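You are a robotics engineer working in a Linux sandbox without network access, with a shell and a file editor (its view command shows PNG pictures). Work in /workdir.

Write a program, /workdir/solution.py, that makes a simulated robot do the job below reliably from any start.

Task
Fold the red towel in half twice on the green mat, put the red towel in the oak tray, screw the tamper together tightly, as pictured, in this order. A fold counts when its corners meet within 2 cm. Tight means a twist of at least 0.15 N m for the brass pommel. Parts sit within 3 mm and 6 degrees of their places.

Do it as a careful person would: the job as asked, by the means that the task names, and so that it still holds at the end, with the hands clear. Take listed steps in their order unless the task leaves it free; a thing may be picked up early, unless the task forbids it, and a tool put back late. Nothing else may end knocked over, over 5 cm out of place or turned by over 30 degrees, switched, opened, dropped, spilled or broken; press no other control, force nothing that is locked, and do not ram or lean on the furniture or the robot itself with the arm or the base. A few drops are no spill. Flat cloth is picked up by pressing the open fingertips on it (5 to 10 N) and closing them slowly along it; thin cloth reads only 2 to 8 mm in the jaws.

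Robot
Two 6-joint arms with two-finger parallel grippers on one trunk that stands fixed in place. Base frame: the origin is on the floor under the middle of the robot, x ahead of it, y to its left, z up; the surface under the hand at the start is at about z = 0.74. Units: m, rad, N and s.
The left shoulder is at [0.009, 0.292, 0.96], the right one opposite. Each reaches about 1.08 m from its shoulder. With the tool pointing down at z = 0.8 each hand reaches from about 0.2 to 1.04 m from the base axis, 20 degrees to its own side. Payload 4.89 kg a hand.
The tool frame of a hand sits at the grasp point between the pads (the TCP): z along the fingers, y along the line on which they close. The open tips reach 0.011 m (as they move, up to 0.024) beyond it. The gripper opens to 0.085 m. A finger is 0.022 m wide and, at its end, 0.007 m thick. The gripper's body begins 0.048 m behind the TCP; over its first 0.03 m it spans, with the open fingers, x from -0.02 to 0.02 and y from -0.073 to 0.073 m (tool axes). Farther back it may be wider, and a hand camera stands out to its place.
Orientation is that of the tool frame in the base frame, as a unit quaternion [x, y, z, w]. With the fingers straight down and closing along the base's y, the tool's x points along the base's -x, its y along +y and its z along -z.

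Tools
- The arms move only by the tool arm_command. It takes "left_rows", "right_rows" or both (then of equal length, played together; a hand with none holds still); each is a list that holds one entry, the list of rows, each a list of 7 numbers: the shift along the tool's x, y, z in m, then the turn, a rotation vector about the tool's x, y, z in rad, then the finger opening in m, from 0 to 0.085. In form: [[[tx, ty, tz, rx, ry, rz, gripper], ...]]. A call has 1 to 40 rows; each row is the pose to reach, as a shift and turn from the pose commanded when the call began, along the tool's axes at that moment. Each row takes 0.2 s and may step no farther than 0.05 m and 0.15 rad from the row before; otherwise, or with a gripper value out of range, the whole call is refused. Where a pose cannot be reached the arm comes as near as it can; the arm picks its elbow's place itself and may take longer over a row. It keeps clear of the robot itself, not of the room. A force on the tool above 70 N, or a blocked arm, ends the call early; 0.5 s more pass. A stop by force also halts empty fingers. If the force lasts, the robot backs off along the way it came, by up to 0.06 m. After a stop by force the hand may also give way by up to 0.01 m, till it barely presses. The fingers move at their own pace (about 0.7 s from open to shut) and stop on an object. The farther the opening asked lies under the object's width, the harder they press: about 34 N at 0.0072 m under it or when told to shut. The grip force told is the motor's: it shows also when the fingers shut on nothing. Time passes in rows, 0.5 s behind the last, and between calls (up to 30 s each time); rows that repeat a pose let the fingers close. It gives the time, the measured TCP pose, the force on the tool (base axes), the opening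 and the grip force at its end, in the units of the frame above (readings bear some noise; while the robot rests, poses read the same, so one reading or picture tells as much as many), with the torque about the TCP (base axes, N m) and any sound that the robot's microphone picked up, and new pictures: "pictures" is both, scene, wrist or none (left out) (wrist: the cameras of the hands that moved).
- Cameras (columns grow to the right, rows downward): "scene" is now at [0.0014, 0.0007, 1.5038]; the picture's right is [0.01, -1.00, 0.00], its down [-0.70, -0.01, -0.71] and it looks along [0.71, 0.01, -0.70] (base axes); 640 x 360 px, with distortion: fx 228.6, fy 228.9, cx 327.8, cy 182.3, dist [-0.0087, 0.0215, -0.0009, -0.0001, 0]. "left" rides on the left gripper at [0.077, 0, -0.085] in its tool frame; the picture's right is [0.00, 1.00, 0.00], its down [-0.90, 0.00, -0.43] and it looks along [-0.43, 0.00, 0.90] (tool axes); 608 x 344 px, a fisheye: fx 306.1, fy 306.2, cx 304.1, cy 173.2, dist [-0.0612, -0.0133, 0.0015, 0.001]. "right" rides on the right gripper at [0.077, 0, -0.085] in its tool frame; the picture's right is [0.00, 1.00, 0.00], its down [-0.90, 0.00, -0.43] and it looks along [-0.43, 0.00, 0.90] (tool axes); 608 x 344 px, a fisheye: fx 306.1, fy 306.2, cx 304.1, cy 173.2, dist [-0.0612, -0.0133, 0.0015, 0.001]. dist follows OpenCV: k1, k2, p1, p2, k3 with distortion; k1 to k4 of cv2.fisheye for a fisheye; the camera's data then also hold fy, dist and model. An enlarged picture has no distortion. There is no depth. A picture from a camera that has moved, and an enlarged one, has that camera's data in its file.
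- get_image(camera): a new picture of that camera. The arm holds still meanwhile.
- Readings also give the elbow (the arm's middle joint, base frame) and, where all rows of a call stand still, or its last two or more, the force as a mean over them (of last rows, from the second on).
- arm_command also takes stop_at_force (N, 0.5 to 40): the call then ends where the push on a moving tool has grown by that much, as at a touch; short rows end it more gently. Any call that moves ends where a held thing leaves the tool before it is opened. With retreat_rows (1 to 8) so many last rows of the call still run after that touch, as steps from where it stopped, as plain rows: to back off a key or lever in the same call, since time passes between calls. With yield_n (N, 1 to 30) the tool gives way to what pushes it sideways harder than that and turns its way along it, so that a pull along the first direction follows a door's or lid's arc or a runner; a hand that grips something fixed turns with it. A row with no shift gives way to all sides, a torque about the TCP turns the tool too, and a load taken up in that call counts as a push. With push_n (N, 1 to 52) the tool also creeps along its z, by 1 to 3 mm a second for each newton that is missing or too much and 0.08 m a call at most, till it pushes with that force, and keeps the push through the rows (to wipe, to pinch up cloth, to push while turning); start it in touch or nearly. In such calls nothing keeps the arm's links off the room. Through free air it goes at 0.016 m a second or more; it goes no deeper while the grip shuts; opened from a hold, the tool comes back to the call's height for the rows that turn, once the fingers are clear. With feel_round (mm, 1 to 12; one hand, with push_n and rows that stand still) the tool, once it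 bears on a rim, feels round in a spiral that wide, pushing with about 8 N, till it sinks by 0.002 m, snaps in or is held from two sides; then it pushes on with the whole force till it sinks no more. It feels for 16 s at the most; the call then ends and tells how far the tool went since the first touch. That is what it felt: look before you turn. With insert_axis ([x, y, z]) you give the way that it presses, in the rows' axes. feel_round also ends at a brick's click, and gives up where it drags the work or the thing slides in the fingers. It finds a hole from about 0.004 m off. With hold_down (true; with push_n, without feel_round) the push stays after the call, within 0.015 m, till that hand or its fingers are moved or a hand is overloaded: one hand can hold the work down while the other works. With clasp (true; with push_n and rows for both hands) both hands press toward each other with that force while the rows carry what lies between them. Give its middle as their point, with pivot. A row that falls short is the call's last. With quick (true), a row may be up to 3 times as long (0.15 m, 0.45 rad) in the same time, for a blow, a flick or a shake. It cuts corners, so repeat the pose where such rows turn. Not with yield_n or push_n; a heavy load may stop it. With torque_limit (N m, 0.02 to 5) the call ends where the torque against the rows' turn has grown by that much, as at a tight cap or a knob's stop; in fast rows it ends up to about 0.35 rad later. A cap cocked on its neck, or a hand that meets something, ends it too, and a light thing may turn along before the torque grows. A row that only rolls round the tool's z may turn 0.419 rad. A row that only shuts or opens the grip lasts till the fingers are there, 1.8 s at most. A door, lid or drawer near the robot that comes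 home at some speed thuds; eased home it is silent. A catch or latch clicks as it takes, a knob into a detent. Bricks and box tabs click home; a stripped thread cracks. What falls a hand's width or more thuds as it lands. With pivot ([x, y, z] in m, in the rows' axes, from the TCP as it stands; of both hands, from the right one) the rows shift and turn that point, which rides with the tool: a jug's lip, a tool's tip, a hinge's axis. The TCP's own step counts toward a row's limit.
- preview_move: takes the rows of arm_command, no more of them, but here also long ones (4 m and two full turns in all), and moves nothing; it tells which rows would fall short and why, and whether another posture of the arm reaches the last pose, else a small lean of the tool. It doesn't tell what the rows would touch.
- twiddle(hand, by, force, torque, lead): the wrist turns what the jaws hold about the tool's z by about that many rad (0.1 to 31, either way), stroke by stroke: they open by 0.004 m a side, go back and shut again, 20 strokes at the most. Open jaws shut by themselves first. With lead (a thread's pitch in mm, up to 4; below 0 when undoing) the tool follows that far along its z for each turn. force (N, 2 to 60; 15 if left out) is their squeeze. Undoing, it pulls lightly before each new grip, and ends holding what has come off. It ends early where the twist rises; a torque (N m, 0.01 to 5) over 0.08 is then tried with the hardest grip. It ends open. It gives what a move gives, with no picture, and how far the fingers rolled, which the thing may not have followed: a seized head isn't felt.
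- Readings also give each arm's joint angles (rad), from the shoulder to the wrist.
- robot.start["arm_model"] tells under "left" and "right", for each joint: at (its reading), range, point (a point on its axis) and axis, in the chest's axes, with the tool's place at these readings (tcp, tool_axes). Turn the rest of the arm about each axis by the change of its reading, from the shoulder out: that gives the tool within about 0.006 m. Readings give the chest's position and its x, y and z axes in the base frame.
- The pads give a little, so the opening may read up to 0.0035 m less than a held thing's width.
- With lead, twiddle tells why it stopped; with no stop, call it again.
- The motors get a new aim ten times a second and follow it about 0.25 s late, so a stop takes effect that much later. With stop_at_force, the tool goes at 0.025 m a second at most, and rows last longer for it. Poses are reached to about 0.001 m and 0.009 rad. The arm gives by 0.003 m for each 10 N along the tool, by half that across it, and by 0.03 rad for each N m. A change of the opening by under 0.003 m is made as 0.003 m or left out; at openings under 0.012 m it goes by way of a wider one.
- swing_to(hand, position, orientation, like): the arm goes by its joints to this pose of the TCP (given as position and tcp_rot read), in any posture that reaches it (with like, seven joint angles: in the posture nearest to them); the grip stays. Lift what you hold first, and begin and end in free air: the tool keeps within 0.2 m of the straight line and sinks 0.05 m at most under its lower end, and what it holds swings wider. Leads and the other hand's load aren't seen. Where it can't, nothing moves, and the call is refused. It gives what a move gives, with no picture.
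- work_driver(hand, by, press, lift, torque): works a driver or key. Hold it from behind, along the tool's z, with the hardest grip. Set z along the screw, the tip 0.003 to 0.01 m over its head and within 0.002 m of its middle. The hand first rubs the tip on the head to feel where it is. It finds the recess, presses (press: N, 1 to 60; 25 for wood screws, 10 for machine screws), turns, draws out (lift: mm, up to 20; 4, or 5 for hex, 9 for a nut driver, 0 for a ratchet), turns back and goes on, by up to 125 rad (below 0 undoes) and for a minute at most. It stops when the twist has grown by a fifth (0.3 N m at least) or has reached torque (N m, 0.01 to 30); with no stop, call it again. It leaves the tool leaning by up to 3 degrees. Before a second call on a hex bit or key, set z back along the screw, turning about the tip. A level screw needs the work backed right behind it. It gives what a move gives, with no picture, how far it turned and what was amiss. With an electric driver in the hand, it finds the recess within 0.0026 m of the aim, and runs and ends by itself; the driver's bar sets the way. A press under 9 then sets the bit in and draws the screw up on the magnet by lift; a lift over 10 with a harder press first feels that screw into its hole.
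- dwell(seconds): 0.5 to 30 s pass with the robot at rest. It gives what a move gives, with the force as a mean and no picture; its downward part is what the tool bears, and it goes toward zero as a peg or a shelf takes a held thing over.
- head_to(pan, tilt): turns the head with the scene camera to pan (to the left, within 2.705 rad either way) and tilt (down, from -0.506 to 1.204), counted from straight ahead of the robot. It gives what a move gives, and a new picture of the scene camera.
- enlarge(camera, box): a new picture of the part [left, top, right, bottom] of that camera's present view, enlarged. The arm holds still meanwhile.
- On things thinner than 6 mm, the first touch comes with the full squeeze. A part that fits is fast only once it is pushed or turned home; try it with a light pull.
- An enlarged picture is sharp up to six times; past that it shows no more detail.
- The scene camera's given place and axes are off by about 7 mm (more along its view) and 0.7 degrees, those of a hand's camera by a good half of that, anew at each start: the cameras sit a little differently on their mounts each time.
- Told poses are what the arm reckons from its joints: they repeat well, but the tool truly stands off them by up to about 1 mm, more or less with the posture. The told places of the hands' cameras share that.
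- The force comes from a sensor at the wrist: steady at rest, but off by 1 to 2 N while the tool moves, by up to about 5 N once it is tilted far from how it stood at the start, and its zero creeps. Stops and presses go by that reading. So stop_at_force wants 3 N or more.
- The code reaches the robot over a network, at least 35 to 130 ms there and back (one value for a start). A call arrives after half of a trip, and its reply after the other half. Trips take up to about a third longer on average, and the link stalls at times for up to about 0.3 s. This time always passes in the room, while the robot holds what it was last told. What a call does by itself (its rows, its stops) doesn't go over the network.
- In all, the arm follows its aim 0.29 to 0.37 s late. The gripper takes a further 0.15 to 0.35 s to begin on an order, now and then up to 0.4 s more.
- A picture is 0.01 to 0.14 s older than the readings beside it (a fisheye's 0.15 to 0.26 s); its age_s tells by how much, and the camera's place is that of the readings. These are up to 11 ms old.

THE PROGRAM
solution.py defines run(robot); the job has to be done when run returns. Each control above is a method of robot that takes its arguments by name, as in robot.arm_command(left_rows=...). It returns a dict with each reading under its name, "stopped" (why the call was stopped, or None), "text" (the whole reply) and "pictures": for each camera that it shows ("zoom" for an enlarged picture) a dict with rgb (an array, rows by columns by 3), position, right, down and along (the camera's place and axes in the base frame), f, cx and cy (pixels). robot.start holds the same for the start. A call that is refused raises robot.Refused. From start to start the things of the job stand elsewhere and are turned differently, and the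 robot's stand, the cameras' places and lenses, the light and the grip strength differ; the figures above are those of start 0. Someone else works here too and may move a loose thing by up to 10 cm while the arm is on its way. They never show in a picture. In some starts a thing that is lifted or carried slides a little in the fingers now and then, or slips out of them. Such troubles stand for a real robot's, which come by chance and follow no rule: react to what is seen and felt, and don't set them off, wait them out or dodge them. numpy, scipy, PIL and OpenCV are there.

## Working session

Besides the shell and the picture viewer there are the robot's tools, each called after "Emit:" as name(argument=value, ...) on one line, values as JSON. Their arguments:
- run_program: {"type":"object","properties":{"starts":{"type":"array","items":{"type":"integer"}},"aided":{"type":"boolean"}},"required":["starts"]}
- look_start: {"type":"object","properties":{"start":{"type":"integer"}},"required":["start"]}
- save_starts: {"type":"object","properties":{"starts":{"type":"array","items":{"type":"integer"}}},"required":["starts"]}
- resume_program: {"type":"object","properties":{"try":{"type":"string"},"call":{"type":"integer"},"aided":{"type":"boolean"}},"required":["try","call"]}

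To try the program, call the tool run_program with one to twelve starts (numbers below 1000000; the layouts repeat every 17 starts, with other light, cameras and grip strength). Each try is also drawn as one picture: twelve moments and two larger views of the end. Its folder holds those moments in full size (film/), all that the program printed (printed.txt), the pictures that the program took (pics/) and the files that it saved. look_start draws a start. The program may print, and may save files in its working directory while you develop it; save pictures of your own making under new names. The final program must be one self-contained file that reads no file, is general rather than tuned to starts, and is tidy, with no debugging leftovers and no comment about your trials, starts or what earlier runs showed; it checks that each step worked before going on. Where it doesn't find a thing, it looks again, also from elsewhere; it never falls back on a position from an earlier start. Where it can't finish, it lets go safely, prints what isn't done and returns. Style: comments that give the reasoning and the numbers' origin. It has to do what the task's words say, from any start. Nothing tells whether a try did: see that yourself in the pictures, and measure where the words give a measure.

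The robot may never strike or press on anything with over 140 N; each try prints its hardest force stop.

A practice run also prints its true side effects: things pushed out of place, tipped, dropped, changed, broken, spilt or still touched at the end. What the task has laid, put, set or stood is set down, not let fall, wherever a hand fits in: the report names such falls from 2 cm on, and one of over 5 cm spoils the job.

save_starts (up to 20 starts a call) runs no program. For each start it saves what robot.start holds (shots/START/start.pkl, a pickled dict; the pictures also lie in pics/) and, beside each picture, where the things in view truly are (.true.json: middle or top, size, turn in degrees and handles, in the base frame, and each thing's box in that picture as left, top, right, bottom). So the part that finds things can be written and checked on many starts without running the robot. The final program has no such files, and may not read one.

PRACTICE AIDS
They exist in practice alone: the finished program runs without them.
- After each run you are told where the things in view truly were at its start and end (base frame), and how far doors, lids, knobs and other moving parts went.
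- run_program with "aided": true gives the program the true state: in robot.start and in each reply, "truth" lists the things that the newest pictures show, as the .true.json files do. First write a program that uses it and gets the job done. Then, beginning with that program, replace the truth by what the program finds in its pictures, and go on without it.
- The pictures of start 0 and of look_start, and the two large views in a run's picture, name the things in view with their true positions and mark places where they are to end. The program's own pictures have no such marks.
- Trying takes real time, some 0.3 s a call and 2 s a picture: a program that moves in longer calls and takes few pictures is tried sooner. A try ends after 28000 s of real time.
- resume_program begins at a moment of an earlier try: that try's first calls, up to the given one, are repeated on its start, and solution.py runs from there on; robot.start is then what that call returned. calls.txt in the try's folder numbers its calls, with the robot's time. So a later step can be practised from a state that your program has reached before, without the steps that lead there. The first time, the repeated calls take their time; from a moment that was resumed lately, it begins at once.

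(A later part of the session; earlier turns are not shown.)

```bash
cd /workdir/dev; cat h_fold.py z_run.py x_common.txt exp14.txt t_lib.txt; cat rounds.py tops.py tools.py mont.py
```

```text
# ---------------------------------------------------------------------------- folding
#
# A pinch from above takes one layer only. So the first fold ends with the short hems standing out
# over the table's edge, where a hand can take all layers by their faces.

OVERHANG = np.array([0.024, 0.019])     # left and right: enough for a bite, too little to hang down
ADVANCE = 0.006     # how far the lower fingertip goes in over the table


def on_lower_tip(point, rot, gap):
    """The pose that puts the tip of the lower finger, on its inner face, at this point."""
    return point - rot.apply([0, -np.sign(rot.apply([0, 1, 0])[2]) * gap / 2, finger_reach(gap)]), rot, gap


def pitched(yaw, pitch, roll):
    """Fingers pointing toward `yaw` and `pitch` below level. At a roll of +-90 degrees they are one above
    the other, with the camera to their right or left."""
    return Rot.from_rotvec(yaw * UP) * Rot.from_rotvec([0, pitch - np.pi / 2, 0]) * down(roll)


def flattest(arms, poses):
    """The least pitch at which the wrists can take these poses."""
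    for pitch in np.arange(0.45, 1.0, 0.05):
        if all(arms.model[h].reaches(*pose[:2]) for both in poses(pitch) for h, pose in both.items()):
            break
    return pitch


def hem_ridges(cell, sheet):
    """The left hand at the middle of the far hem, the right at the near one. Where the far hand has to
    lean toward the robot to reach, the near one leans too, to make room for it."""
    axes = sheet.box.axes
    far, near = (Tip((sheet.corners[end, "left"] + sheet.corners[end, "right"]) / 2 - end * 0.01 * axes[0], axes[1]) for end in (FAR, NEAR))
    left = Ridge(cell, "left", far, -axes[0], 0.04)
    return [left, Ridge(cell, "right", near, -axes[0], 0.04, max(left.nod - 0.07, 0))]


def hem_places(cell, across):
    """Where the towel's near hem lies, as the mat's `along`, at these places. The head sees the hem and the
    mat's front rim in one picture, so its own error drops out."""
    mat, robot = cell.mat, cell.robot
    along, columns = np.arange(-0.04, 0.09, 0.001) - mat.half[0], np.linspace(*across, 40)
    points = np.concatenate([mat.point(along[:, None], columns), np.full((len(along), 40, 1), MAT)], -1)
    u, v = View(robot.get_image(camera="scene")["pictures"]["scene"]).pixels(points).mean((0, 1)).astype(int).tolist()
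    rgb = View(robot.enlarge(camera="scene", box=[u - 48, v - 27, u + 48, v + 27])["pictures"]["zoom"]).sample(points)
    SAVE('hem', cv2.resize(rgb, (240, 130)))
    gaps = is_green(rgb).sum(0) * 0.001
    return stats.siegelslopes(gaps, columns)[0] * (across - np.mean(across)) + np.median(gaps) - mat.half[0]


def fold_hanging(cell, sheet):
    """Lifts the towel by the middles of its long hems, so that its halves hang together, turns it to face
    the robot, and draws it onto the mat. Then lays it again with the short hems just over the table's edge."""
    arms, mat, ridges = cell.arms, cell.mat, hem_ridges(cell, sheet)
    LOG('  ridges', [(float(round(p.yaw, 2)), float(round(p.nod, 2))) for p in ridges])
    if any(seen.edge_near(p.edge) is None for p, seen in zip(ridges, hover(cell, ridges))) or not catch(arms, ridges, 0.0009):
        raise Mishap("the towel's hems were not caught")
    half, (along, across) = span(arms) / 2, mat.local((fingertips(arms, "left") + fingertips(arms, "right")) / 2)

    def hands(along, height, across=0.02, turned=1.0):
        angle = sheet.box.yaw + turned * (mat.yaw + np.pi / 2 - sheet.box.yaw)
        return {p.hand: tip_pose(arms, p.hand, at(mat.point(own, across) + SIDE[p.hand] * half * bearing(angle), MAT + height),
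                                 p.yaw + angle - sheet.box.yaw) for p, own in zip(ridges, np.broadcast_to(along, 2))}

    def drape(end):
        carry(arms, hands(before, 0.2), hands(before, 0.1), hands(cell.front + 0.04, 0.045), hands(end - 0.03, 0.02), hands(end, 0.008),
              step=0.025, settle=1)

    before, end = cell.front - 0.04, 0.01 + LONG / 2 - mat.half[0]
    path = [{h: (arms.pos[h] + at(-0.01 * mat.axes[0], 0.08), None, None) for h in HANDS},
            {h: (arms.pos[h] + at(-0.06 * mat.axes[0], 0.2), None, None) for h in HANDS},
            hands(-0.12, 0.22, across, 0.33), hands(-0.14, 0.22, turned=0.67), hands(-0.14, 0.22)]
    LOG('  free', arms.free(*path))
    carry(arms, *path, step=0.03)
    half += 0.012
    carry(arms, hands(-0.14, 0.22), step=0.004, stop_at_force=3)
    half = span(arms) / 2 - 0.001
    TW(arms, 'taut')
    drape(end)
    TW(arms, 'on mat')
    lengths = np.clip(end - hem_places(cell, 0.02 + np.array([half, -half])), 0.13, 0.19)
    LOG('  lengths', lengths)
    carry(arms, hands(-0.01, 0.1), hands(cell.front + 0.05, 0.19), step=0.03)
    drape(cell.front - OVERHANG + lengths)
    TW(arms, 'laid')
    let_go(arms, HANDS)


def jaws_at_edge(cell, across, back, height, pitch, roll, gap=0.0):
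    """The pose with the lower fingertip `back` before the table's edge, pointing at it."""
    mat = cell.mat
    return on_lower_tip(at(mat.point(cell.front - back, across), MAT + height), pitched(mat.yaw, pitch, roll), gap)


def clamp(cell, hand, across, roll):
    """Takes the overhanging hems by their faces: the lower finger goes in beneath them, rises along
    the table's edge to scoop up what droops, and slides in under them before the upper one shuts."""
    arms = cell.arms

    def jaws(back, height, pitch, gap):
        return {hand: jaws_at_edge(cell, across, back, height, pitch, roll, gap)}

    low = flattest(arms, lambda pitch: [jaws(0.05, -0.03, pitch, 0.05), jaws(-ADVANCE, 0.007, pitch, 0)])
    LOG('  pitch', low)
    arms.arrive(jaws(0.06, 0.05, low + 0.2, 0.05))
    arms.follow(jaws(0.05, -0.03, low, 0.05), jaws(0.003, -0.03, low, 0.05), jaws(0.003, -0.004, low, 0.05), step=0.025)
    arms.follow(jaws(0.003, 0.007, low, 0.05), jaws(-ADVANCE, 0.007, low, 0.05), step=0.006)
    arms.follow(jaws(-ADVANCE, 0.007, low, 0), step=0.007, settle=5)
    TW(arms, 'clamped')
    return low


def fold_over(cell, strip, bite=0.02):
    """Turns the right half over onto the left one. The right hand has the two corners by their faces, the left
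    one the end of the first crease. They stay low, so that the cloth rolls over without a kink."""
    arms, mat, axes = cell.arms, cell.mat, strip.box.axes
    start, end = (mat.local(strip.corners[NEAR, h])[1] - SIDE[h] * bite for h in ("right", "left"))
    end += 0.005
    pitch = clamp(cell, "right", start, -np.pi / 2)
    far = Pinch(cell, "left", Tip(strip.corners[FAR, "right"] - 0.012 * axes[0], axes[1]), axes[0], 0.034)
    LOG('  far', far.yaw, far.nod)
    arms.arrive({"left": far.pose(0.06)})
    if not catch(arms, [far]):
        raise Mishap("the far corner was not caught")
    held, upright = fingertips(arms, "left")[:2], arms.rot["left"]
    goal = strip.corners[FAR, "left"] - 0.012 * axes[0] - (far.depth - 0.007) * axes[1]

    def hands(k, height, turned, back=0.0, gap=0.0):
        lean = Rot.from_rotvec(-0.7 * k * at(axes[0], 0)) * upright
        spot = at(held + k * (goal - held) + back * axes[1], MAT + height + 0.4 * back)
        return {"right": jaws_at_edge(cell, start + k * (end - start), back - ADVANCE - 0.004 * k, height, pitch, (0.98 * turned - 0.5) * np.pi, gap),
                "left": on_lower_tip(spot, lean, gap)}

    path = [hands(*p) for p in ((0, 0.02, 0.1), (0.1, 0.04, 0.45), (0.3, 0.05, 0.85), (0.6, 0.045, 1), (0.85, 0.035, 1), (1, 0.012, 1))]
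    LOG('  free', arms.free(*path))
    carry(arms, *path, step=0.025, settle=1)
    TW(arms, 'over')
    arms.follow(hands(1, 0.012, 1, 0, 0.022), step=0.005, settle=2)
    TW(arms, 'open')
    arms.follow(hands(1, 0.012, 1, 0.04, 0.022), step=0.01)
    arms.follow(hands(1, 0.08, 1, 0.06, 0.022))
    TW(arms, 'free')
    iron(arms, [Pinch(cell, "left", Tip(strip.corners[FAR, "left"] - 0.015 * axes[0], -axes[1]), -axes[0])])


def carry_to_tray(cell, packet, tray, inset=0.04):
    """Takes all four hems by their faces, draws the folded towel wholly onto the mat, and from there lays
    it in the tray. Hanging from its hems it keeps its folds; it lands with its first crease at the far end."""
    arms, mat = cell.arms, cell.mat
    across = mat.local(packet.corners[NEAR, "left"])[1] - inset
    off = across - mat.local(packet.box.centre)[1]
    for _ in range(3):
        low = clamp(cell, "left", across, np.pi / 2)
        arms.go("left", *jaws_at_edge(cell, across, -ADVANCE, 0.022, low, np.pi / 2), step=0.008, settle=2)
        TW(arms, 'raised')
        if holds(arms, "left", 0.0038):     # four layers read 4.0 mm or more, three 3.5 mm
            break
        arms.follow(*[{"left": jaws_at_edge(cell, across, back, 0.007, low, np.pi / 2, gap)}        # draws the hems farther out
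                      for back, gap in ((-ADVANCE, 0), (0.003, 0))], step=0.005, settle=1)
        arms.go("left", gap=0.025, settle=2)
        arms.go("left", *jaws_at_edge(cell, across, 0.06, 0.007, low, np.pi / 2, 0.025), step=0.02)
        TW(arms, 'drawn out')
    else:
        raise Mishap("not all four layers were caught")

    def hand(place, along, height, pitch, gap=0):
        floor = TRAY_FLOOR if place is tray else MAT
        return {"left": on_lower_tip(at(place.point(along, off), floor + height), pitched(place.yaw, pitch, np.pi / 2), gap)}

    def lay(place):
        """The pitch keeps the lower knuckle off the table and the tray's rim."""
        carry(arms, *[hand(place, *pose) for pose in ((0.08, 0.16, 1.1), (0.035, 0.1, 1.0), (-0.03, 0.045, 0.9), (-0.072, 0.014, 0.85))],
              step=0.02, settle=1)
        TW(arms, 'laid')
        arms.follow(hand(place, -0.072, 0.014, 0.85, 0.025), step=0.012, settle=2)
        TW(arms, 'open')

    spot = Rectangle(mat.point(-0.03, across - off), TRAY, mat.yaw)
    carry(arms, *[{"left": jaws_at_edge(cell, across, back, height, pitch, np.pi / 2)} for back, height, pitch in (
        (-0.02, 0.06, low), (-0.07, 0.14, 0.8))], hand(spot, 0.02, 0.22, 1.1), hand(spot, 0.08, 0.21, 1.1), step=0.025, settle=1)
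    lay(spot)
    arms.follow(hand(spot, -0.072, 0.014, 0.85), step=0.007, settle=4)
    TW(arms, 'shut')
    reply = carry(arms, hand(spot, -0.04, 0.12, 1.0), hand(spot, 0.03, 0.23, 1.1), hand(tray, 0.08, 0.23, 1.1), step=0.025, settle=2, pictures="wrist")
    TW(arms, 'over tray')
    seen = fit_tray(cell.view("left", reply["pictures"]["left"]), tray.centre, 0.12)
    if seen and np.linalg.norm(seen.centre - tray.centre) > 0.012:      # somebody has moved it
        tray = seen
        carry(arms, hand(tray, 0.08, 0.23, 1.1), step=0.025, settle=2)
    lay(tray)
    arms.follow(hand(tray, -0.1, 0.04, 0.85, 0.025), hand(tray, -0.12, 0.12, 1.1, 0.025), step=0.015)
    TW(arms, 'free')


def put_down(cell):
    """After a mishap: a hand that still holds the towel lays it on the mat, and the hands rise clear."""
    arms = cell.arms
    holding = [h for h in HANDS if holds(arms, h)]
    if holding:
        with contextlib.suppress(Mishap):
            return lay_from_one(cell, holding[0])
    let_go(arms, HANDS)


def lies_in_tray(cell):
    """Still a quarter of the open towel, and all of it within the tray's walls."""
    tray = find_tray(cell)
    top = Top(cell.view("left"), cell.mat, cell.mat.local(tray.centre)[1])
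    KEEP(cell, top); wzoom(cell, 'left', at(tray.centre, MAT), 100, 'w')
    return (top.shows_towel and Sheet(top).measures(LONG / 2, SHORT / 2, 0.022) and tray.depth(top.outline).min() > 0.002)


def fold_towel(cell):
    """Each stage is measured before the next; whatever went wrong, the towel is spread anew."""
    random = np.random.default_rng(0)
    for _ in range(2):
        try:
            fold_hanging(cell, spread(cell, random))
            strip = Sheet(look_down(cell, -0.1))
            if not strip.measures(LONG / 2, SHORT, 0.015):
                raise Mishap("the first fold is askew")
            fold_over(cell, strip)
            packet = Sheet(look_down(cell, -0.1)); wzoom(cell, 'left', at(packet.box.centre, MAT), 75, 'w')
            if not packet.measures(LONG / 2, SHORT / 2, 0.015):
                raise Mishap("the second fold is askew")
            carry_to_tray(cell, packet, find_tray(cell))
            if lies_in_tray(cell):
                TW(cell.arms, 'END')
                return
            raise Mishap("the towel does not lie folded in the tray")
        except Mishap as mishap:
            print(f"{mishap}; trying again")
            LOG('MISHAP', mishap)
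            put_down(cell)
    raise Trouble("too many attempts at the towel went wrong")


def run(robot):
    cell = Cell(robot)
    TW(cell.arms, 'start')
    cell.survey()
    try:
        top, box = spread(cell, np.random.default_rng(0))
        fold_lengthwise(cell, top, box)
        top = look_down(cell)
        fold_across(cell, top, Rectangle.around(top.outline()))
        top = look_down(cell)
        t = TRUE(robot.start, 'towel tray')
        carry_to_tray(cell, top, Rectangle.around(top.outline()), Rectangle(t['top'][:2], [0.108, 0.08], wrap(np.radians(t['yaw']), np.pi / 2)))
    except Trouble as trouble:
        print(trouble)
import os
def claim():
    for i in range(1000):
        try:
            os.mkdir(f'/workdir/dev/claims/{i}'); return i
        except FileExistsError: pass
        except Exception as e:
            LOG('claim failed',e); return 0
def resumed(robot,run):
    cell=Cell(robot); cell.mat=Rectangle(run[0],[0.15,0.215],run[1]); cell.front=-0.176
    cell.mount={'left':np.array(run[2])/1000,'right':np.array(run[3])/1000}
    return cell
R7_3=([0.746,-0.096],-0.002,[-5.555, -2.473, 0.869, 0.195, 1.807, -1.929],[3.814, 2.517, -5.103, -3.939, -2.375, 1.584])
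def zoom(cell,p,tag):
    c=View(cell.robot.get_image(camera='scene')['pictures']['scene']).pixels(p)
    SAVE(tag,cell.robot.enlarge(camera='scene',box=[int(c[0]-40),int(c[1]-25),int(c[0]+40),int(c[1]+25)])['pictures']['zoom']['rgb'])
def pat(cell,hand,xy,push=5):
    arms=cell.arms; p,R,_=tip_pose(arms,hand,at(xy,MAT+0.004),0)
    arms.follow({hand:(p+0.04*UP,R,0)},{hand:(p,R,0)},settle=1)
    arms.play({hand:[(p,R,0)]*4},push_n=push); TW(arms,'pat')
    arms.go(hand,p+0.04*UP,settle=3); TW(arms,'patted')
def from_log(robot,run):
    import re
    L=open(f'/workdir/runs/{run}/log.txt').read(); f=lambda key:[float(x) for x in re.findall(r'-?\d+\.?\d*(?:e-?\d+)?',re.search('^'+key+r' (.*?)( true.*)?$',L,re.M).group(1))]
    m,k=f('mat'),f('mount')
    return resumed(robot,(m[:2],m[4],k[:6],k[6:]))
def wzoom(cell,hand,p,r,tag):
    c=cell.view(hand).pixels(p)
    SAVE(tag,cell.robot.enlarge(camera=hand,box=[int(max(0,c[0]-r*1.5)),int(max(0,c[1]-r)),int(min(607,c[0]+r*1.5)),int(min(343,c[1]+r))])['pictures']['zoom']['rgb'])
def side(cell,p,yaw,tag,hand='left',r=70):
    arms=cell.arms; rot=pitched(yaw,0.75,0); q=at(p-0.11*bearing(yaw),MAT+0.045)
    arms.follow({hand:(q+0.08*UP,rot,0.085)},{hand:(q,rot,0.085)},settle=2); wzoom(cell,hand,at(p,MAT),r,tag); arms.go(hand,q+0.1*UP)
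def run(robot):
    ARCH[0]=(0.018,0)[claim()%2]; LOG('ARCH',ARCH)
    cell=Cell(robot); TW(cell.arms,'start'); cell.survey()
    try: fold_towel(cell); LOG('DONE')
    except Trouble as t: LOG('TROUBLE',t)
TN={DISC:'tamping disc',COLLAR:'blue levelling collar',GRIP:'walnut tamper grip',POMMEL:'brass pommel'}
def ST(arms,tag,*parts):
    if not arms.reply.get('pictures'): arms.go('right',pictures='wrist')
    r=arms.reply; TRUE(r,'x'); P=np.array(r['right_position']); seen={t['name'] for t in r.get('truth',[])}
    LOG(f"[{r['clock']:.0f}s/{_time.time()-_T0:.0f}]",tag,np.round(P*1000).astype(int).tolist(),'w',round(arms.width('right')*1000,1),'Fz',round(arms.force('right')[2],1),'Tz',r['right_torque'][2],
        *[x for p in parts for t in [_TRUTH.get(TN[p])] if t for x in (p.name[-6:]+('' if TN[p] in seen else '(old)'),np.round((np.array(t['centre'])-P)*1000).astype(int).tolist(),int(t['yaw']),'tilt',t['tilt'])],'STOP '+str(r['stopped'])[:120] if r['stopped'] and 'as much as was asked' not in r['stopped'] else '')
def dump(cell):
    arms=cell.arms; t=TRUE(arms.reply,'red towel'); p=np.array(t['centre']); tr=cell.mat.point(0,0.335)
    arms.arrive({'left':arms.pose('left',at(p,0.9),np.pi/2*-1,0.085),'right':arms.pose('right',at(cell.mat.point(-0.1,-0.3),1.0),0,0.085)},pictures='wrist')
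    p=np.array(TRUE(arms.reply,'red towel')['centre'])
    arms.go('left',*arms.pose('left',at(p,0.9),-np.pi/2,0.085)); arms.go('left',*arms.pose('left',at(p,0.77),-np.pi/2,0.085)); arms.go('left',gap=0,settle=4)
    arms.follow({'left':arms.pose('left',at(p,1.0),-np.pi/2,0)},{'left':arms.pose('left',at(tr,1.0),0,0)},{'left':arms.pose('left',at(tr,0.82),0,0)})
    arms.go('left',gap=0.06,settle=3); arms.go('left',*arms.pose('left',at(tr-[0.05,0],1.0),0,0.085),settle=1,pictures='wrist')
    LOG('towel',TRUE(arms.reply,'red towel')['centre'])
_K=[0]
def RECORD(cell,views,tag):
    TRUE(cell.arms.reply,'x'); _K[0]+=1
    with open(f'v{_K[0]:03d}_{tag}.txt','w') as f: f.write(repr(dict(mat=[cell.mat.centre.tolist(),cell.mat.half.tolist(),float(cell.mat.yaw)],truth={p.name:_TRUTH.get(n) for p,n in TN.items()},leaflet=_TRUTH.get('leaflet'),
        views=[dict(position=v.origin.tolist(),right=v.axes[0].tolist(),down=v.axes[1].tolist(),along=v.axes[2].tolist(),f=float(v.focal[0]),fy=float(v.focal[1]),cx=float(v.centre[0]),cy=float(v.centre[1]),dist=v.dist.tolist(),model='fisheye') for v in views])))
    for i,v in enumerate(views): cv2.imwrite(f'v{_K[0]:03d}_{tag}_{i}.png',v.rgb[...,::-1])
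def SEEN(cell,views,tag,sights):
    if not sights: return
    p=sights[0].part; RECORD(cell,views,p.name[-4:].strip()+'_'+tag); t=_TRUTH.get(TN[p])
    LOG('  ',tag,p.name[-6:],*[('U' if s.upright else 'L' if s.lying else 'I')+f"{s.score:.2f} e{np.linalg.norm(s.point[:2]-t['centre'][:2])*1000 if t else -1:.0f}" for s in sights[:3]],'tilt',t and t['tilt'])
import sys,re
for d in sys.argv[1:]:
    out=[]
    for l in open(d+'/log.txt'):
        if m:=re.match(r'\s+sheet (\S+) .* d \[(\d+), (\d+)\] w \[(\d+), (\d+)\] \[.*?\] (\d+) \[.*?\] (\d+) \[.*?\] (\d+) \[.*?\] (\d+)',l):
            g=m.groups(); out.append(f'{float(g[0])*100:.0f}'+(f'({",".join(g[5:])})' if float(g[0])>0.9 else ''))
        elif 'ironed' in l: out.append('i')
        elif m:=re.match(r'\s+span (\S+) length (\S+)',l): out.append(f'<{float(m[1])*100:.0f}/{float(m[2])*100:.0f}>')
        elif 'one hand' in l: out.append('ONE')
        elif l.startswith('MISHAP'): out.append('!'+l[7:].strip()[-18:].replace(' ','_'))
        elif 'ridges' in l: out.append('FOLD')
        elif l.startswith('DONE'): out.append('DONE')
    print(d[-9:],' '.join(out))
import sys,cv2,numpy as np
W=int(sys.argv[1]); s=float(sys.argv[2]); ims=[]
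for f in sys.argv[3:]:
    im=cv2.imread(f)[70:400,130:580].copy(); im=cv2.resize(im,None,fx=s,fy=s,interpolation=cv2.INTER_AREA)
    cv2.putText(im,f.split('start')[1].replace('_top.jpg',''),(2,12),0,0.45,(0,255,255),1); ims.append(im)
while len(ims)%W: ims.append(ims[0]*0)
cv2.imwrite('/workdir/m.png',np.vstack([np.hstack(ims[i:i+W]) for i in range(0,len(ims),W)]))
import json,glob,sys,re,pickle,os
def LOG(*a): print(*[np.round(x,4).tolist() if isinstance(x,(np.ndarray,float,np.floating)) else x for x in a])
def SAVE(*a): pass
def TW(*a): pass
def TRUE(*a): pass
exec(''.join(open(f).read() for f in sorted(glob.glob('/workdir/dev/[a-y]_*.py'))))
sys.path.insert(0,'/workdir/dev')
from mont import mont
def loadpic(f):
    d=json.load(open(f[:-3]+'json')); d['rgb']=cv2.imread(f)[...,::-1].copy(); return d
def loadtop(f):
    d=eval(open(f[:-3]+'txt').read()); mat=Rectangle(*d['mat'])
    class V:
        def sample(s,p):
            im=cv2.imread(f)[...,::-1]; d=p.shape[0]-im.shape[0]; e=p.shape[1]-im.shape[1]
            return cv2.copyMakeBorder(im,d//2,d-d//2,e//2,e-e//2,cv2.BORDER_REPLICATE)
    top=Top(V(),mat); top.C=None if d['C'] is None else np.array(d['C']); top.mat=mat
    return top
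def drawtop(top,pts=()):
    im=top.rgb.copy(); P=lambda xy: tuple(int(round(v)) for v in top.plan.to_cell(xy))
    cv2.drawContours(im,cv2.findContours(top.mask.astype(np.uint8),0,1)[0],-1,(255,255,0),1)
    if top.C is not None:
        for c in top.C: cv2.circle(im,P(c),2,(0,0,255),-1)
    for p in pts: cv2.circle(im,P(p),4,(0,255,255),1)
    return im[...,::-1].copy()
import sys,cv2,numpy as np,os
def mont(files,out,cols=3,w=608):
    ims=[]
    for f in files:
        im=cv2.imread(f) if isinstance(f,str) else f
        im=cv2.resize(im,(w,int(im.shape[0]*w/im.shape[1])),interpolation=cv2.INTER_AREA if im.shape[1]>w else cv2.INTER_CUBIC)
        if isinstance(f,str): cv2.putText(im,os.path.basename(f)[:-4],(4,16),0,0.55,(0,255,255),1)
        ims.append(im)
    rows=[]
    for i in range(0,len(ims),cols):
        r=ims[i:i+cols]; h=max(x.shape[0] for x in r)
        r=[np.pad(x,((0,h-x.shape[0]),(0,0),(0,0))) for x in r]
        while len(r)<cols: r.append(r[0]*0)
        rows.append(np.hstack(r))
    cv2.imwrite(out,np.vstack(rows))
if __name__=='__main__':
    import os; mont([f for f in sys.argv[4:] if os.path.exists(f)],sys.argv[1],int(sys.argv[2]),int(sys.argv[3]))
```

```bash
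cd /workdir/dev; cat p_parts.py
```

```text
# ---------------------------------------------------------------------------- seeing the tamper's parts

class Part:
    """A turned part. Its sizes, given in mm, were measured in close pictures and with the jaws.
    pieces: convex pieces from the foot up, each a list of (height, radius).
    bores: radius of the dark hole in its foot and in its top.
    hold: the height at which it is gripped.
    colour: a test on ln(R/G) and ln(B/G), less those of the white table."""

    def __init__(self, name, pieces, bores, hold, colour):
        self.name, self.colour, self.hold = name, colour, hold / 1000
        self.pieces, self.bores = [np.array(p) / 1000 for p in pieces], np.array(bores) / 1000
        self.profile = np.vstack(self.pieces)
        self.height, self.radius = self.profile.max(0)
        self.width = 2 * np.interp(self.hold, *self.profile.T)

    def coloured(self, rgb, white):
        return self.colour(*(tint - own for tint, own in zip(chroma(rgb), white)))

    def axes(self):
        """The ways it can come to rest: upright, on its head, or lying on its longest side."""
        if len(self.pieces) > 1 or self.height < self.radius:
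            return [UP]
        rise = np.diff(self.profile, axis=0)
        rise = heading(rise[rise[:, 0].argmax()])
        return [UP, -UP] + [at(bearing(a) * np.cos(rise), np.sin(rise)) for a in np.arange(0, 6.28, np.pi / 12)]


DISC = Part("tamping disc", [[(0, 24.5), (14.5, 24.5)], [(15, 9), (24, 9)], [(24, 4), (74, 4)]], (0, 0), 33,
            lambda red, blue: (abs(red) < 0.15) & (abs(blue - 0.02) < 0.22))
COLLAR = Part("blue collar", [[(0, 29), (9, 29), (10, 28)]], (10, 10), 5,
              lambda red, blue: (red < -0.14) & (blue > 0.04))
GRIP = Part("walnut grip", [[(0, 12.5), (23.5, 17), (34.5, 17), (36, 15)]], (4.5, 4.5), 29,
            lambda red, blue: (red > 0.05) & (red < 0.8) & (blue > -0.6) & (blue < 0.15))
POMMEL = Part("brass pommel", [[(0, 16.5), (1, 17), (14, 17), (16.5, 12), (18, 3)]], (4.5, 0), 7,
              lambda red, blue: (blue < -0.3) & (red > -0.22 * blue) & (red < 0.6))     # redder than yellow paint


class Sight:
    """A part at rest on the level `floor`; `point` is where its axis passes between the jaws."""

    def __init__(self, part, xy, floor, axis=UP, score=0.0):
        self.part, self.floor, self.axis, self.score = part, floor, axis, score
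        self.raised = floor - MAT if floor > MAT else 0.0
        heights, radii = part.profile.T
        lowest = ((heights - part.hold) * axis[2] - radii * np.hypot(*axis[:2])).min()
        self.point, self.upright, self.lying = at(xy, floor - lowest), axis[2] > 0.9, abs(axis[2]) < 0.5

    def drawing(self, origin, z, res):
        """The part as a camera at `origin` sees it against the level z, centred on `point`:
        1 and 2 for the sides and faces that it turns to the camera, 3 for its bore."""
        across = unit(np.cross(self.axis, [0.3, 1, 0]))
        turn = np.linspace(0, 2 * np.pi, 40)[:, None]
        circle = np.cos(turn) * across + np.sin(turn) * np.cross(self.axis, across)

        def cells(rings):
            points = np.vstack([self.point + (h - self.part.hold) * self.axis + r * circle for h, r in rings])
            flat = origin + (points - origin) * (z - origin[2]) / (points[:, 2:] - origin[2])
            return (self.point - flat)[:, 1::-1] / res

        size = int(np.abs(cells(self.part.profile)).max() + 0.009 / res)
        image = np.zeros((2 * size + 1,) * 2, np.uint8)

        def fill(rings, label):
            cv2.fillConvexPoly(image, cv2.convexHull(((cells(rings) + size) * 16).astype(np.int32)), label, shift=4)

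        along = (origin - self.point) @ self.axis + self.part.hold
        end = -1 if along > self.part.hold else 0
        for piece in self.part.pieces:
            fill(piece, 1)
            if not 0 < along < self.part.height and (self.part.bores[end] or len(self.part.pieces) > 1):
                fill([piece[end]], 2)
                if self.part.bores[end]:
                    fill([(piece[end, 0], self.part.bores[end])], 3)
        return image


def edge_field(channels, faint):
    """Each cell's edge as exp(2i * direction of its normal), fading where the slope is under `faint`.
    Shiny metal is now brighter, now darker than the table, so the sign is dropped."""
    smooth = cv2.GaussianBlur(channels.astype(np.float32), (0, 0), 0.8)
    slope = np.atleast_3d(cv2.Sobel(smooth, cv2.CV_32F, 1, 0) + 1j * cv2.Sobel(smooth, cv2.CV_32F, 0, 1)) / 8
    return (slope ** 2).mean(-1) / ((np.abs(slope) ** 2).mean(-1) + faint ** 2)


class Patch:
    """What one picture shows round a place, redrawn from above, to be compared with drawings of a part."""

    def __init__(self, view, white, part, centre, half, res, raised):
        self.view, self.part = view, part
        self.plan = Plan(centre, np.asarray(half), TABLE + raised + min(part.hold, 0.02), res)
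        rgb = view.sample(self.plan.points)
        logs = np.log(rgb.astype(np.float32) + 12)
        self.light, self.colour = logs.mean(-1), part.coloured(rgb, white).astype(np.float32)
        self.glare = np.maximum(self.colour, DISC.coloured(rgb, white))
        self.edges = edge_field(logs, 15 * res)

    def blobs(self):
        """High where a patch of the part's size has its colour, or its round outline, and the rest has not."""
        radius = self.part.radius / self.plan.res
        steps = np.arange(-int(1.7 * radius), int(1.7 * radius) + 1)
        offsets = steps + 1j * steps[:, None]
        rho = np.abs(offsets) / radius

        def mean(image, zone, wave=1):
            return cv2.filter2D(np.ascontiguousarray(image), -1, (zone * wave / zone.sum()).astype(np.float32))

        inside = mean(self.colour, rho < 0.9)
        rim, wave = np.abs(rho - 1) < 0.1, np.exp(2j * np.angle(offsets))
        outline = mean(self.edges.real, rim, wave.real) + mean(self.edges.imag, rim, wave.imag)
        if self.part is DISC:
            return inside * outline
        return np.maximum(inside - mean(self.colour, (rho > 1.35) & (rho < 1.7)), outline * (self.part is GRIP))

    def likeness(self, sight, margin):
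        """From 0 to about 1, for the part shifted by up to `margin` cells either way: the share of its
        edges that show, times how well its colour fills it, times whether its bore is dark."""
        labels = sight.drawing(self.view.origin, self.plan.z, self.plan.res)
        reach = len(labels) // 2 + margin

        def mean(image, weights, total=None):
            window = cv2.getRectSubPix(np.ascontiguousarray(image), (2 * reach + 1,) * 2, tuple(map(float, self.plan.to_cell(sight.point))))
            return cv2.matchTemplate(window, weights.astype(np.float32), cv2.TM_CCORR) / (total or weights.sum() + 1e-6)

        drawn = edge_field(np.array([0, 1, 2, 1])[labels], 0.3)
        score = np.maximum(sum(mean(f(self.edges), f(drawn), np.abs(drawn).sum()) for f in (np.real, np.imag)), 0)
        body, band = labels > 0, int(0.003 / self.plan.res)
        if self.part is DISC:
            return score * mean(self.colour, labels == 2)
        around = morph(body, cv2.MORPH_DILATE, 2 * band) & ~morph(body, cv2.MORPH_DILATE, band)
        filled = mean(self.colour, body & (labels < 3))
        if self.part is GRIP and not sight.lying:      # seen from above, its varnished face mirrors the lamp
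            filled += mean(self.glare - self.colour, labels == 2, (body & (labels < 3)).sum())
        score *= np.clip(0.4 + filled - mean(self.colour, around), 0, 1)
        if self.part is POMMEL:                        # brass beyond its outline belongs to something bigger
            score *= 1 - mean(self.colour, morph(body, cv2.MORPH_DILATE, band) & ~body)
        if self.part is not COLLAR and (labels == 3).sum() > 0.25 * np.pi * (0.0045 / self.plan.res) ** 2:
            score *= np.clip(0.5 + 1.2 * (mean(self.light, labels == 2) - mean(self.light, labels == 3)), 0.5, 1.15)
        return score


def fit(patches, sight, axes, reach):
    """The likeliest resting pose within `reach` of this one."""
    res, part, xy = patches[0].plan.res, sight.part, sight.point[:2]
    margin, best = int(reach / res), Sight(part, xy, sight.floor)
    for axis in axes:
        score = np.mean([patch.likeness(Sight(part, xy, sight.floor, axis), margin) for patch in patches], 0)
        if score.max() > best.score:
            peak = np.array(np.unravel_index(score.argmax(), score.shape))
            best = Sight(part, xy - (peak - margin) * res, sight.floor, axis, score.max())
    return best


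def in_sight(view, points):
    """Whether points lie well inside the picture and clear of the open fingers in its lower third."""
    col, row = np.moveaxis(view.pixels(points) - view.centre, -1, 0)
    return (np.abs(col) < 265) & (-150 < row) & (row < np.where(np.abs(col) < 75, 135, 35))


def sightings(cell, views, part, axes, raised=0.0):
    """Likely poses of the part on the mat and the table to its right. Each is judged in all the pictures
    that show it: a flat brass washer or a drawing on a card passes for a part from one side only."""
    mat, places, sights = cell.mat, [], []
    for view in views:
        wide = Patch(view, cell.white, part, mat.point(0.12, -0.12), [0.31, 0.42], 0.002, raised)
        blobs = wide.blobs() * (mat.local(wide.plan.xy)[..., 0] > cell.front) * in_sight(view, wide.plan.points)
        for _ in range(6):
            xy = wide.plan.xy.reshape(-1, 2)[blobs.argmax()]
            blobs[np.linalg.norm(wide.plan.xy - xy, axis=-1) < 0.03] = 0
            if all(np.linalg.norm(xy - known) > 0.01 for known in places):
                places.append(xy)
    for xy in places:
        sight = Sight(part, xy, raised + (MAT if mat.depth(xy) > 0 else TABLE))
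        patches = [Patch(view, cell.white, part, xy, [0.13 if part is DISC else 0.08] * 2, 0.001, raised)
                   for view in views if in_sight(view, at(xy, sight.floor + 0.01))]
        if patches:
            sights.append(fit(patches, sight, axes, 0.016))
    return sights
```

```bash
cd /workdir/dev; cat q_tamper.py
```

```text
# ---------------------------------------------------------------------------- handling the parts

def grip_pose(sight, yaw=0.0, nod=0.0, lift=0.0, gap=None):
    """Puts the part between the pads, 5 mm from their ends, with the fingers at least 2 mm above its floor.
    A nodding finger reaches lowest with one edge, so that side of the pads takes an upright part; one that
    is to be turned over is taken with the other side, which will be the low one afterwards."""
    rot, reach = down(yaw, nod), finger_reach(sight.part.width)
    side = np.clip(0.03 * nod, -0.007, 0.007) if sight.upright else -0.007 * nod
    position = sight.point - rot.apply([side, 0, reach - 0.005])
    lowest = position[2] + rot.apply([[-0.011, 0, reach], [0.011, 0, reach]])[:, 2].min()
    return position + (max(0, sight.floor + 0.002 - lowest) + lift) * UP, rot, gap


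def opening(part):
    """Leaves 9 mm a side, three times the cameras' error."""
    return np.clip(part.width + 0.018, 0.036, 0.085)


def shut_on(arms, parts, hand="right"):
    """Shuts the jaws and tells whether they hold one of these parts. The pads give by up to 3.5 mm;
    a part on its head is met where it is narrower still."""
    arms.go(hand, gap=0, settle=4)
    return any(-0.006 < arms.width(hand) - part.width < 0.002 for part in parts)


def lower(arms, pose, tries=3):
    """Goes gently toward the pose until something is touched, and tells how far short of it that was.
    The force reading is noisy in motion, so a touch counts once it repeats."""
    height = np.inf
    for _ in range(tries):
        stopped = arms.go("right", *pose, step=0.004, stop_at_force=4)["stopped"]
        before, height = height, arms.measured("right")[0][2]
        if not stopped or before - height < 0.003:
            break
    return height - pose[0][2]


def withdraw(arms, gap):
    """Lets go, and rises till the fingertips would pass over the stud."""
    arms.go("right", gap=gap, settle=2)
    arms.go("right", at(arms.pos["right"], max(MAT + 0.125, arms.pos["right"][2])))


def haul(arms, part, *poses):
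    """Carries a part through these poses, and checks that it is still in the fingers."""
    for _ in range(2):
        reply = arms.follow(*[{"right": pose} for pose in poses], step=0.03, settle=1)
        if reply["stopped"]:
            arms.go("right", settle=2)
        if arms.width("right") < 0.6 * part.width:
            raise Mishap(f"the {part.name} slipped out of the fingers")
        if not reply["stopped"]:
            break


def roll(arms, angle, gap, **options):
    """Turns the right hand about its own axis, clockwise from above for a positive angle."""
    shares = np.linspace(0, 1, int(abs(angle) / 0.35) + 2)[1:]
    arms.gap["right"], arms.rot["right"] = gap, arms.rot["right"] * Rot.from_rotvec([0, 0, angle])
    rows = [[0, 0, 0, 0, 0, k * angle, gap] for k in np.r_[shares, 1]]
    return arms.take_reply(arms.robot.arm_command(right_rows=[rows], **options))


def face(arms, yaw):
    """Turns the hand to this yaw by way of yaw 0, the middle of the wrist's range."""
    now = heading(-arms.rot["right"].apply([1, 0, 0]))
    if abs(wrap(yaw) - now) > 2.6:
        arms.go("right", rot=Rot.from_rotvec(-now * UP) * arms.rot["right"])


# ---------------------------------------------------------------------------- assembling the tamper

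PARTS = (DISC, COLLAR, GRIP, POMMEL)            # from the bottom up, as the card pictures them
LEVELS = np.array([0.015, 0.025, 0.061, 0.080])    # the stack's shoulder with one to four of them
LEAD = 0.00125      # the stud is an M8
TIGHT = 0.25        # N m: the 0.15 asked for, with room for the torque reading's noise of 0.03


class Tamper:
    """Builds the tamper on the emptied mat with the right hand. After any mishap it finds the stack
    anew and feels how far it has got, so nothing rests on what an attempt was meant to do."""

    def __init__(self, cell):
        self.cell, self.arms, self.model = cell, cell.arms, cell.arms.model["right"]
        self.axis = None        # where the stud stands
        self.count = 0          # parts in the stack
        self.last = {}          # where each part that has been handled was last known to be
        self.views = []         # the latest overview
        self.found = None       # the latest thing found
        self.doubted = []       # finds that led to a mishap

    def build(self):
        sure = False
        while len(self.doubted) < 14:
            try:
                if not sure:
                    self.stand_stack()
                sure, self.count = True, self.feel_stack()
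                if self.count == len(PARTS):
                    return self.screw_down()
                self.put_on(PARTS[self.count])
            except Mishap as mishap:
                print(f"{mishap}; trying again")
                LOG('MISHAP', mishap)
                withdraw(self.arms, min(self.arms.width("right") + 0.02, 0.085))
                self.doubted.append(self.found)
                sure = False
        raise Trouble("too many attempts went wrong")

    # -- finding

    def overview(self, shift):
        """Four pictures that show the mat and the table to its right, nearly all of it twice."""
        cell, arms, self.views = self.cell, self.arms, []
        arms.go("right", at(arms.pos["right"], max(arms.pos["right"][2], MAT + 0.16)), gap=0.085)
        face(arms, 0)
        for along, across, height in ((-0.08, -0.06, 0.28), (0.1, -0.16, 0.3), (0.05, -0.34, 0.3), (-0.11, -0.3, 0.26)):
            pose = arms.pose("right", at(cell.mat.point(along, across) + shift, TABLE + height), 0, 0.085)
            self.views.append(cell.view("right", arms.go("right", *pose, settle=1, pictures="wrist")["pictures"]["right"]))
        cell.white = np.add(mat_tint(self.views[0].rgb), [0.25, 0.17])      # the mat's own tint, taken off

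    def stance(self, sight):
        """The yaw and nod for a grip: jaws across a lying part and clear of the stack, and as upright as
        the reach allows. The yaw changes with each mishap, in case a finger met a neighbour."""
        ahead = heading(sight.point[:2] - self.model.points[0][:2])
        wish = ahead + (0, 0.8, -0.8, 1.5)[len(self.doubted) % 4]
        yaws = heading(sight.axis) + np.array([0, np.pi]) if sight.lying else ahead + np.arange(-1.6, 1.61, 0.2)
        to_stack = self.axis - sight.point[:2] if self.axis is not None else np.ones(2)
        crowded = 0.03 < np.linalg.norm(to_stack) < 0.11
        choices = [(abs(wrap(yaw - wish)) + 4 * abs(nod) + 8 * crowded * abs(np.sin(yaw - heading(to_stack))), yaw, nod)
                   for yaw in yaws for nod in np.arange(-0.6, 0.61, 0.05)]
        for _, yaw, nod in sorted(choices):
            if all(self.model.reaches(*grip_pose(sight, yaw, nod, lift)[:2]) for lift in (0, 0.1)):
                return yaw, nod
        return None

    def look_closely(self, sight, stance):
        """Brings the open hand over the part and fits it again there; None if it is not there any more."""
        arms, part = self.arms, sight.part
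        clear = 0.105 if sight.raised else max(part.height + 0.022, 0.055)
        above = grip_pose(sight, *stance, TABLE + clear - sight.point[2], 0.085)
        face(arms, stance[0])
        reply = arms.follow({"right": (at(above[0], max(above[0][2], MAT + 0.125)), *above[1:])}, {"right": above},
                            settle=1, pictures="wrist")
        view = self.cell.view("right", reply["pictures"]["right"])
        patch = Patch(view, self.cell.white, part, sight.point[:2], [0.14] * 2, 0.001, sight.raised)
        seen = fit([patch], sight, self.axes(part), 0.02)
        SEEN(self.cell, [view], 'near', [seen])
        return seen if seen.score > (0.3 if part is DISC or sight.raised else 0.5) else None

    def odds(self, sight):
        """A part is likeliest near where it last was, or else near the mat. A find that has led to a
        mishap, such as a washer of the wrong width, counts for less each time."""
        xy, last = sight.point[:2], self.axis if sight.raised else self.last.get(sight.part)
        last, pull = (self.cell.mat.centre, 0.3) if last is None else (last, 0.6)
        doubts = sum(other.part is sight.part and np.linalg.norm(other.point - sight.point) < 0.012 for other in self.doubted)
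        return sight.score - pull * np.linalg.norm(xy - last) - 0.2 * doubts

    def axes(self, part):
        """A part that has been handled may have fallen over."""
        return part.axes() if part in self.last else [UP]

    def find(self, *looks):
        """Looks for any of these (part, how far it is raised), from elsewhere each time."""
        absent = []
        for shift in ((0, 0), (0.03, 0.05), (-0.03, -0.06), (0.08, 0), (0, 0.15)):
            self.overview(shift)
            sights = [sight for part, raised in looks
                      for sight in sightings(self.cell, self.views, part, self.axes(part), raised)
                      if all(np.linalg.norm(sight.point - point) > 0.012 for point in absent)]
            SEEN(self.cell, self.views, 'over', sorted(sights, key=lambda s: -self.odds(s)))
            if sights:
                sight = max(sights, key=self.odds)
                stance = self.stance(sight)
                self.found = stance and self.look_closely(sight, stance)
                if self.found:
                    return self.found
                absent.append(sight.point)
        raise Trouble(f"the {looks[0][0].name} is not to be found within reach")

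    def free_spot(self, wish, sight, probes=((0, 0),)):
        """The bare place on the mat nearest to `wish` where the hand can stand upright and turn; the part's
        own place counts as bare and is preferred. `probes` are offsets that have to be bare as well."""
        mat = self.cell.mat
        plan = Plan(mat.centre, mat.half + 0.02, MAT, 0.004)
        green = np.any([is_green(view.sample(plan.points)) for view in self.views], 0)
        from_own = np.linalg.norm(plan.xy - sight.point[:2], axis=-1)
        taken = morph(~green & (mat.depth(plan.xy) > 0.006) & (from_own > 0.04), cv2.MORPH_OPEN, 1)
        # The hand's body reaches 0.073 m from its axis.
        room = ndimage.distance_transform_edt(~taken) * plan.res if taken.any() else np.ones(taken.shape)
        room = np.min([ndimage.shift(room, np.array(probe) / plan.res, order=0, mode="nearest") for probe in probes], 0)
        cost = (np.linalg.norm(plan.xy - wish, axis=-1) - 0.06 * (from_own < 0.004) + 10 * np.maximum(0.075 - room, 0)
                + 10 * np.maximum(0.065 - mat.depth(plan.xy), 0)
                + 10 * np.maximum(np.linalg.norm(plan.xy - self.model.points[0][:2], axis=-1) - 0.875, 0))
        return plan.xy.reshape(-1, 2)[cost.argmin()]

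    # -- moving

    def grip(self, sight, yaw, nod, parts=None):
        """Goes down round the part from above it and shuts the jaws."""
        arms, parts = self.arms, parts or [sight.part]
        self.last[sight.part] = sight.point[:2]
        gap = max(map(opening, parts))
        arms.go("right", at(grip_pose(sight, yaw, nod)[0], arms.pos["right"][2]), down(yaw, nod), gap, settle=1)
        if lower(arms, grip_pose(sight, yaw, nod)) > 0.003:
            raise Mishap(f"a finger met something beside the {sight.part.name}")
        if not shut_on(arms, parts):
            raise Mishap(f"the {sight.part.name} was not gripped")
        ST(arms, 'gripped', sight.part)

    def shift(self, sight, goal, rot, lift):
        """Carries the gripped part, round the stack if need be, and sets it down as `goal`."""
        arms, part, start = self.arms, sight.part, self.arms.pos["right"]
        end = goal.point - rot.apply(arms.rot["right"].inv().apply(sight.point - start))
        way = [(start + lift * UP, None, None), (end + lift * UP, rot, None), (end + min(lift, 0.01) * UP, rot, None)]
        if self.axis is not None and part is PARTS[min(self.count, 3)]:
            line = np.linspace(start, end, 21)
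            k = np.linalg.norm(line[:, :2] - self.axis, axis=1).argmin()
            if 0 < k < 20 and np.linalg.norm(line[k, :2] - self.axis) < 0.1:
                way.insert(1, (at(self.axis + 0.12 * unit(line[k, :2] - self.axis), line[k, 2] + lift), None, None))
        haul(arms, part, *way)
        self.last[part] = goal.point[:2]
        lower(arms, (end - 0.008 * UP, rot, None), 1)
        ST(arms, 'set down', part)
        withdraw(arms, opening(part))

    def bring(self, sight, spot, lift):
        """Moves a part to a spot on the mat, as it lies, and looks at it there."""
        part = sight.part
        if np.linalg.norm(spot - sight.point[:2]) < 0.008:
            return sight
        yaw, nod = self.stance(sight)
        self.grip(sight, yaw, nod)
        goal = Sight(part, spot, MAT + sight.raised, Rot.from_rotvec(-yaw * UP).apply(sight.axis))
        self.shift(sight, goal, down(0, nod), lift)
        return self.look_again(goal)

    def look_again(self, sight):
        seen = self.look_closely(sight, (0, 0))
        if seen is None:
            raise Mishap(f"the {sight.part.name} is not where it was set down")
        return seen

    def stand_up(self, sight, wish):
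        """Turns a fallen part by a quarter: the hand takes it nodding forward and sets it down nodding
        back. That happens across the arm's direction, where both nods are within reach."""
        yaw = heading(wish - self.model.points[0][:2]) - np.pi / 2
        spot = self.free_spot(wish, sight, [-back * bearing(yaw) for back in (0, 0.06, 0.12)])
        if np.linalg.norm(spot - sight.point[:2]) > 0.008 or (sight.lying and sight.axis[:2] @ bearing(yaw) > -0.95):
            stance = self.stance(sight)
            self.grip(sight, *stance)
            turn = wrap(yaw + np.pi - heading(sight.axis)) if sight.lying else yaw - stance[0]
            goal = Sight(sight.part, spot, MAT, Rot.from_rotvec(turn * UP).apply(sight.axis))
            self.shift(sight, goal, down(stance[0] + turn, stance[1]), 0.03)
            sight = self.look_again(goal)
        if not sight.upright:
            yaw = yaw + wrap(heading(-sight.axis) - yaw, np.pi) if sight.lying else yaw
            tilt = np.arccos(sight.axis[2]) if sight.lying else np.pi / 2
            self.arms.go("right", *grip_pose(sight, yaw, 0.6, 0.06), settle=1)
            self.grip(sight, yaw, 0.6)
            rot = down(yaw, 0.6 - tilt)
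            goal = Sight(sight.part, sight.point[:2], MAT, (rot * self.arms.rot["right"].inv()).apply(sight.axis))
            self.shift(sight, goal, rot, 0.025)
            sight = self.look_again(goal)
        return sight

    def centre(self, sight, parts=None):
        """Two grips at right angles push a round part to a place known to a few tenths of a millimetre.
        Keeps the second grip."""
        arms, parts, places = self.arms, parts or [sight.part], []
        self.grip(sight, np.pi / 2, 0, parts)
        places.append(arms.measured("right")[0][0])
        arms.go("right", gap=max(map(opening, parts)), settle=2)
        arms.go("right", *grip_pose(sight), settle=2)
        if not shut_on(arms, parts):
            raise Mishap(f"the {sight.part.name} was not gripped")
        places.append(arms.measured("right")[0][1])
        ST(arms, 'centred', sight.part)
        return Sight(sight.part, places, sight.floor)

    # -- the stack

    def stand_stack(self):
        """Finds the disc, or the collar on it, brings it to the middle of the mat and centres the stud.
        With the collar on, the stack is drawn along by the collar, since the walnut would come off."""
        looks = [(DISC, 0.0)] * (self.count < 2) + [(COLLAR, LEVELS[0])] * (self.count > 0)
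        sight, wish = self.find(*looks), self.cell.mat.point(0.02, 0.04)
        self.axis = None
        sight = self.bring(sight, self.free_spot(wish, sight), 0.048 if sight.part is DISC else 0)
        self.axis = sight.point[:2]
        self.arms.go("right", at(self.axis, MAT + 0.125))
        self.axis = self.centre(Sight(DISC, self.axis, MAT), [DISC, GRIP]).point[:2]
        withdraw(self.arms, 0.052)

    def shoulder(self):
        """Feels for the stack's top with the fingertips either side of the stud and of the disc's boss."""
        arms, gap = self.arms, 0.022
        tips = at(self.axis, MAT + finger_reach(gap))
        arms.go("right", tips + 0.095 * UP, down(), gap, settle=2)
        height = 0.008 + lower(arms, (tips + 0.008 * UP, None, None))
        ST(arms, f'shoulder {height*1000:.1f}', *PARTS[:self.count + 1])
        withdraw(arms, gap)
        return height

    def feel_stack(self):
        """How many parts the stack has. One that has caught on an edge drops home once it is centred."""
        for _ in range(2):
            height = self.shoulder()
            count = 1 + int(np.abs(LEVELS - height).argmin())
            if abs(LEVELS[count - 1] - height) < 0.0035:
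                return count
            if height < LEVELS[0]:
                break
            part = COLLAR if height < 0.045 else GRIP
            self.centre(Sight(part, self.axis, MAT + height - part.height))
            withdraw(self.arms, opening(part))
        raise Mishap("the stack is not as it should be")

    def put_on(self, part):
        """Fetches the part to the mat, centres it there and lowers it over the stud. It travels low and
        rises only beside the stack, so that it falls little if it slips."""
        arms, sight = self.arms, self.find((part, 0.0))
        wish = self.axis - 0.13 * bearing(heading(self.axis - self.model.points[0][:2]) + 0.3)
        for _ in range(4):
            sight = sight if sight.upright else self.stand_up(sight, wish)
        if not sight.upright:
            raise Mishap(f"the {part.name} does not stand upright")
        loose = max([other.height for other in PARTS[self.count + 1:]], default=0)
        sight = self.centre(self.bring(sight, self.free_spot(wish, sight), loose + 0.012))
        start = arms.pos["right"]
        onto = at(self.axis, MAT) + arms.measured("right")[0] - at(sight.point, sight.floor)
        beside = onto + 0.075 * at(unit(sight.point[:2] - self.axis), 0)
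        over = DISC.height + 0.012
        way = [(start + 0.008 * UP, None, None), (beside + 0.012 * UP, None, None), (beside + over * UP, None, None)]
        self.last[part] = beside[:2]
        haul(arms, part, *way, (onto + over * UP, None, None), (onto + (DISC.height + 0.007) * UP, None, None))
        miss = at((onto - arms.measured("right")[0])[:2], 0)
        seat = LEVELS[self.count] - part.height + 0.003 * (part is POMMEL)
        short = lower(arms, (onto + miss + (seat - 0.006) * UP, None, None), 1) - 0.006
        ST(arms, f'on: short {short*1000:.1f} miss {np.round(miss*1000,1)}', part, DISC)
        if short > 0.004:
            arms.play({"right": [(arms.pos["right"], arms.rot["right"], 0)] * 4}, push_n=10, feel_round=3)
            short = arms.measured("right")[0][2] - onto[2] - seat
            ST(arms, f'felt: short {short*1000:.1f}', part, DISC)
        if seat + short > DISC.height - 0.003:
            haul(arms, part, (onto + over * UP, None, None), *way[::-1])
            lower(arms, (start - 0.008 * UP, None, None), 1)
            raise Mishap(f"the {part.name} did not go over the stud")
        withdraw(arms, opening(part))

    # -- the thread

    def pommel_pose(self, foot, yaw):
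        return grip_pose(Sight(POMMEL, self.axis, MAT + foot + 0.001), yaw)[:2]

    def screw_down(self):
        """The pommel needs 3.2 turns to come down its 4 mm. A push of 5 N keeps the disc from turning
        along until then; what is turned beyond that only takes the whole tamper round."""
        arms, stroke, gap = self.arms, 4.4, 0.046
        arms.go("right", *self.pommel_pose(0.065, 0), gap)
        roll(arms, -stroke / 2, gap)
        for turned in np.arange(5) * stroke:
            arms.go("right", self.pommel_pose(0.065 - turned * LEAD / (2 * np.pi), 0)[0], settle=1)
            if not shut_on(arms, [POMMEL]):
                raise Mishap("the pommel is not on the stud")
            reply = roll(arms, stroke, 0, push_n=5, torque_limit=0.12)
            ST(arms, 'rolled', POMMEL, DISC)
            self.axis = arms.pos["right"][:2]
            arms.go("right", gap=gap, settle=2)
            if reply["stopped"] or turned > 3.5 * stroke:
                break
            roll(arms, -stroke, gap)
        if not self.tighten():
            raise Mishap("the pommel did not come tight")
        if self.shoulder() > LEVELS[2] + 0.0195:
            raise Mishap("the pommel is not down on the walnut")

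    def tighten(self):
        """The left hand holds the collar from the side. Once the pommel clamps the stack, that holds the disc."""
        arms = self.arms
        yaw = heading(self.axis - arms.model["left"].points[0][:2])
        rot = pitched(yaw, 0.8, 0)       # the flattest pitch that keeps the camera off the mat

        def beside(back, lift):
            edge = at(self.axis + (0.01 - back) * bearing(yaw), MAT + 0.008 + lift)
            return {"left": (edge - rot.apply([0.011, 0, finger_reach(COLLAR.width)]), rot, 0.085)}

        face(arms, yaw + np.pi)
        arms.go("right", *self.pommel_pose(LEVELS[2], yaw + np.pi))
        arms.follow(beside(0.12, 0.12), beside(0.06, 0.02))
        arms.follow(beside(0, 0), step=0.01, settle=2)
        tight = False
        if shut_on(arms, [COLLAR], "left"):
            for _ in range(3):
                reply = arms.take_reply(self.cell.robot.twiddle(hand="right", by=8, force=25, torque=TIGHT, lead=LEAD * 1000))
                LOG(reply['text'].split('\n')[-1])
                tight = "rose to the torque" in reply["text"]
                if tight:
                    break
        arms.follow({"left": (None, None, 0.085), "right": (None, None, 0.06)}, settle=3)
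        arms.follow(beside(0.06, 0.02), beside(0.14, 0.14), step=0.02)
        withdraw(arms, 0.06)
        face(arms, 0)
        ST(arms, 'tightened', POMMEL, DISC, COLLAR)
        return tight
```

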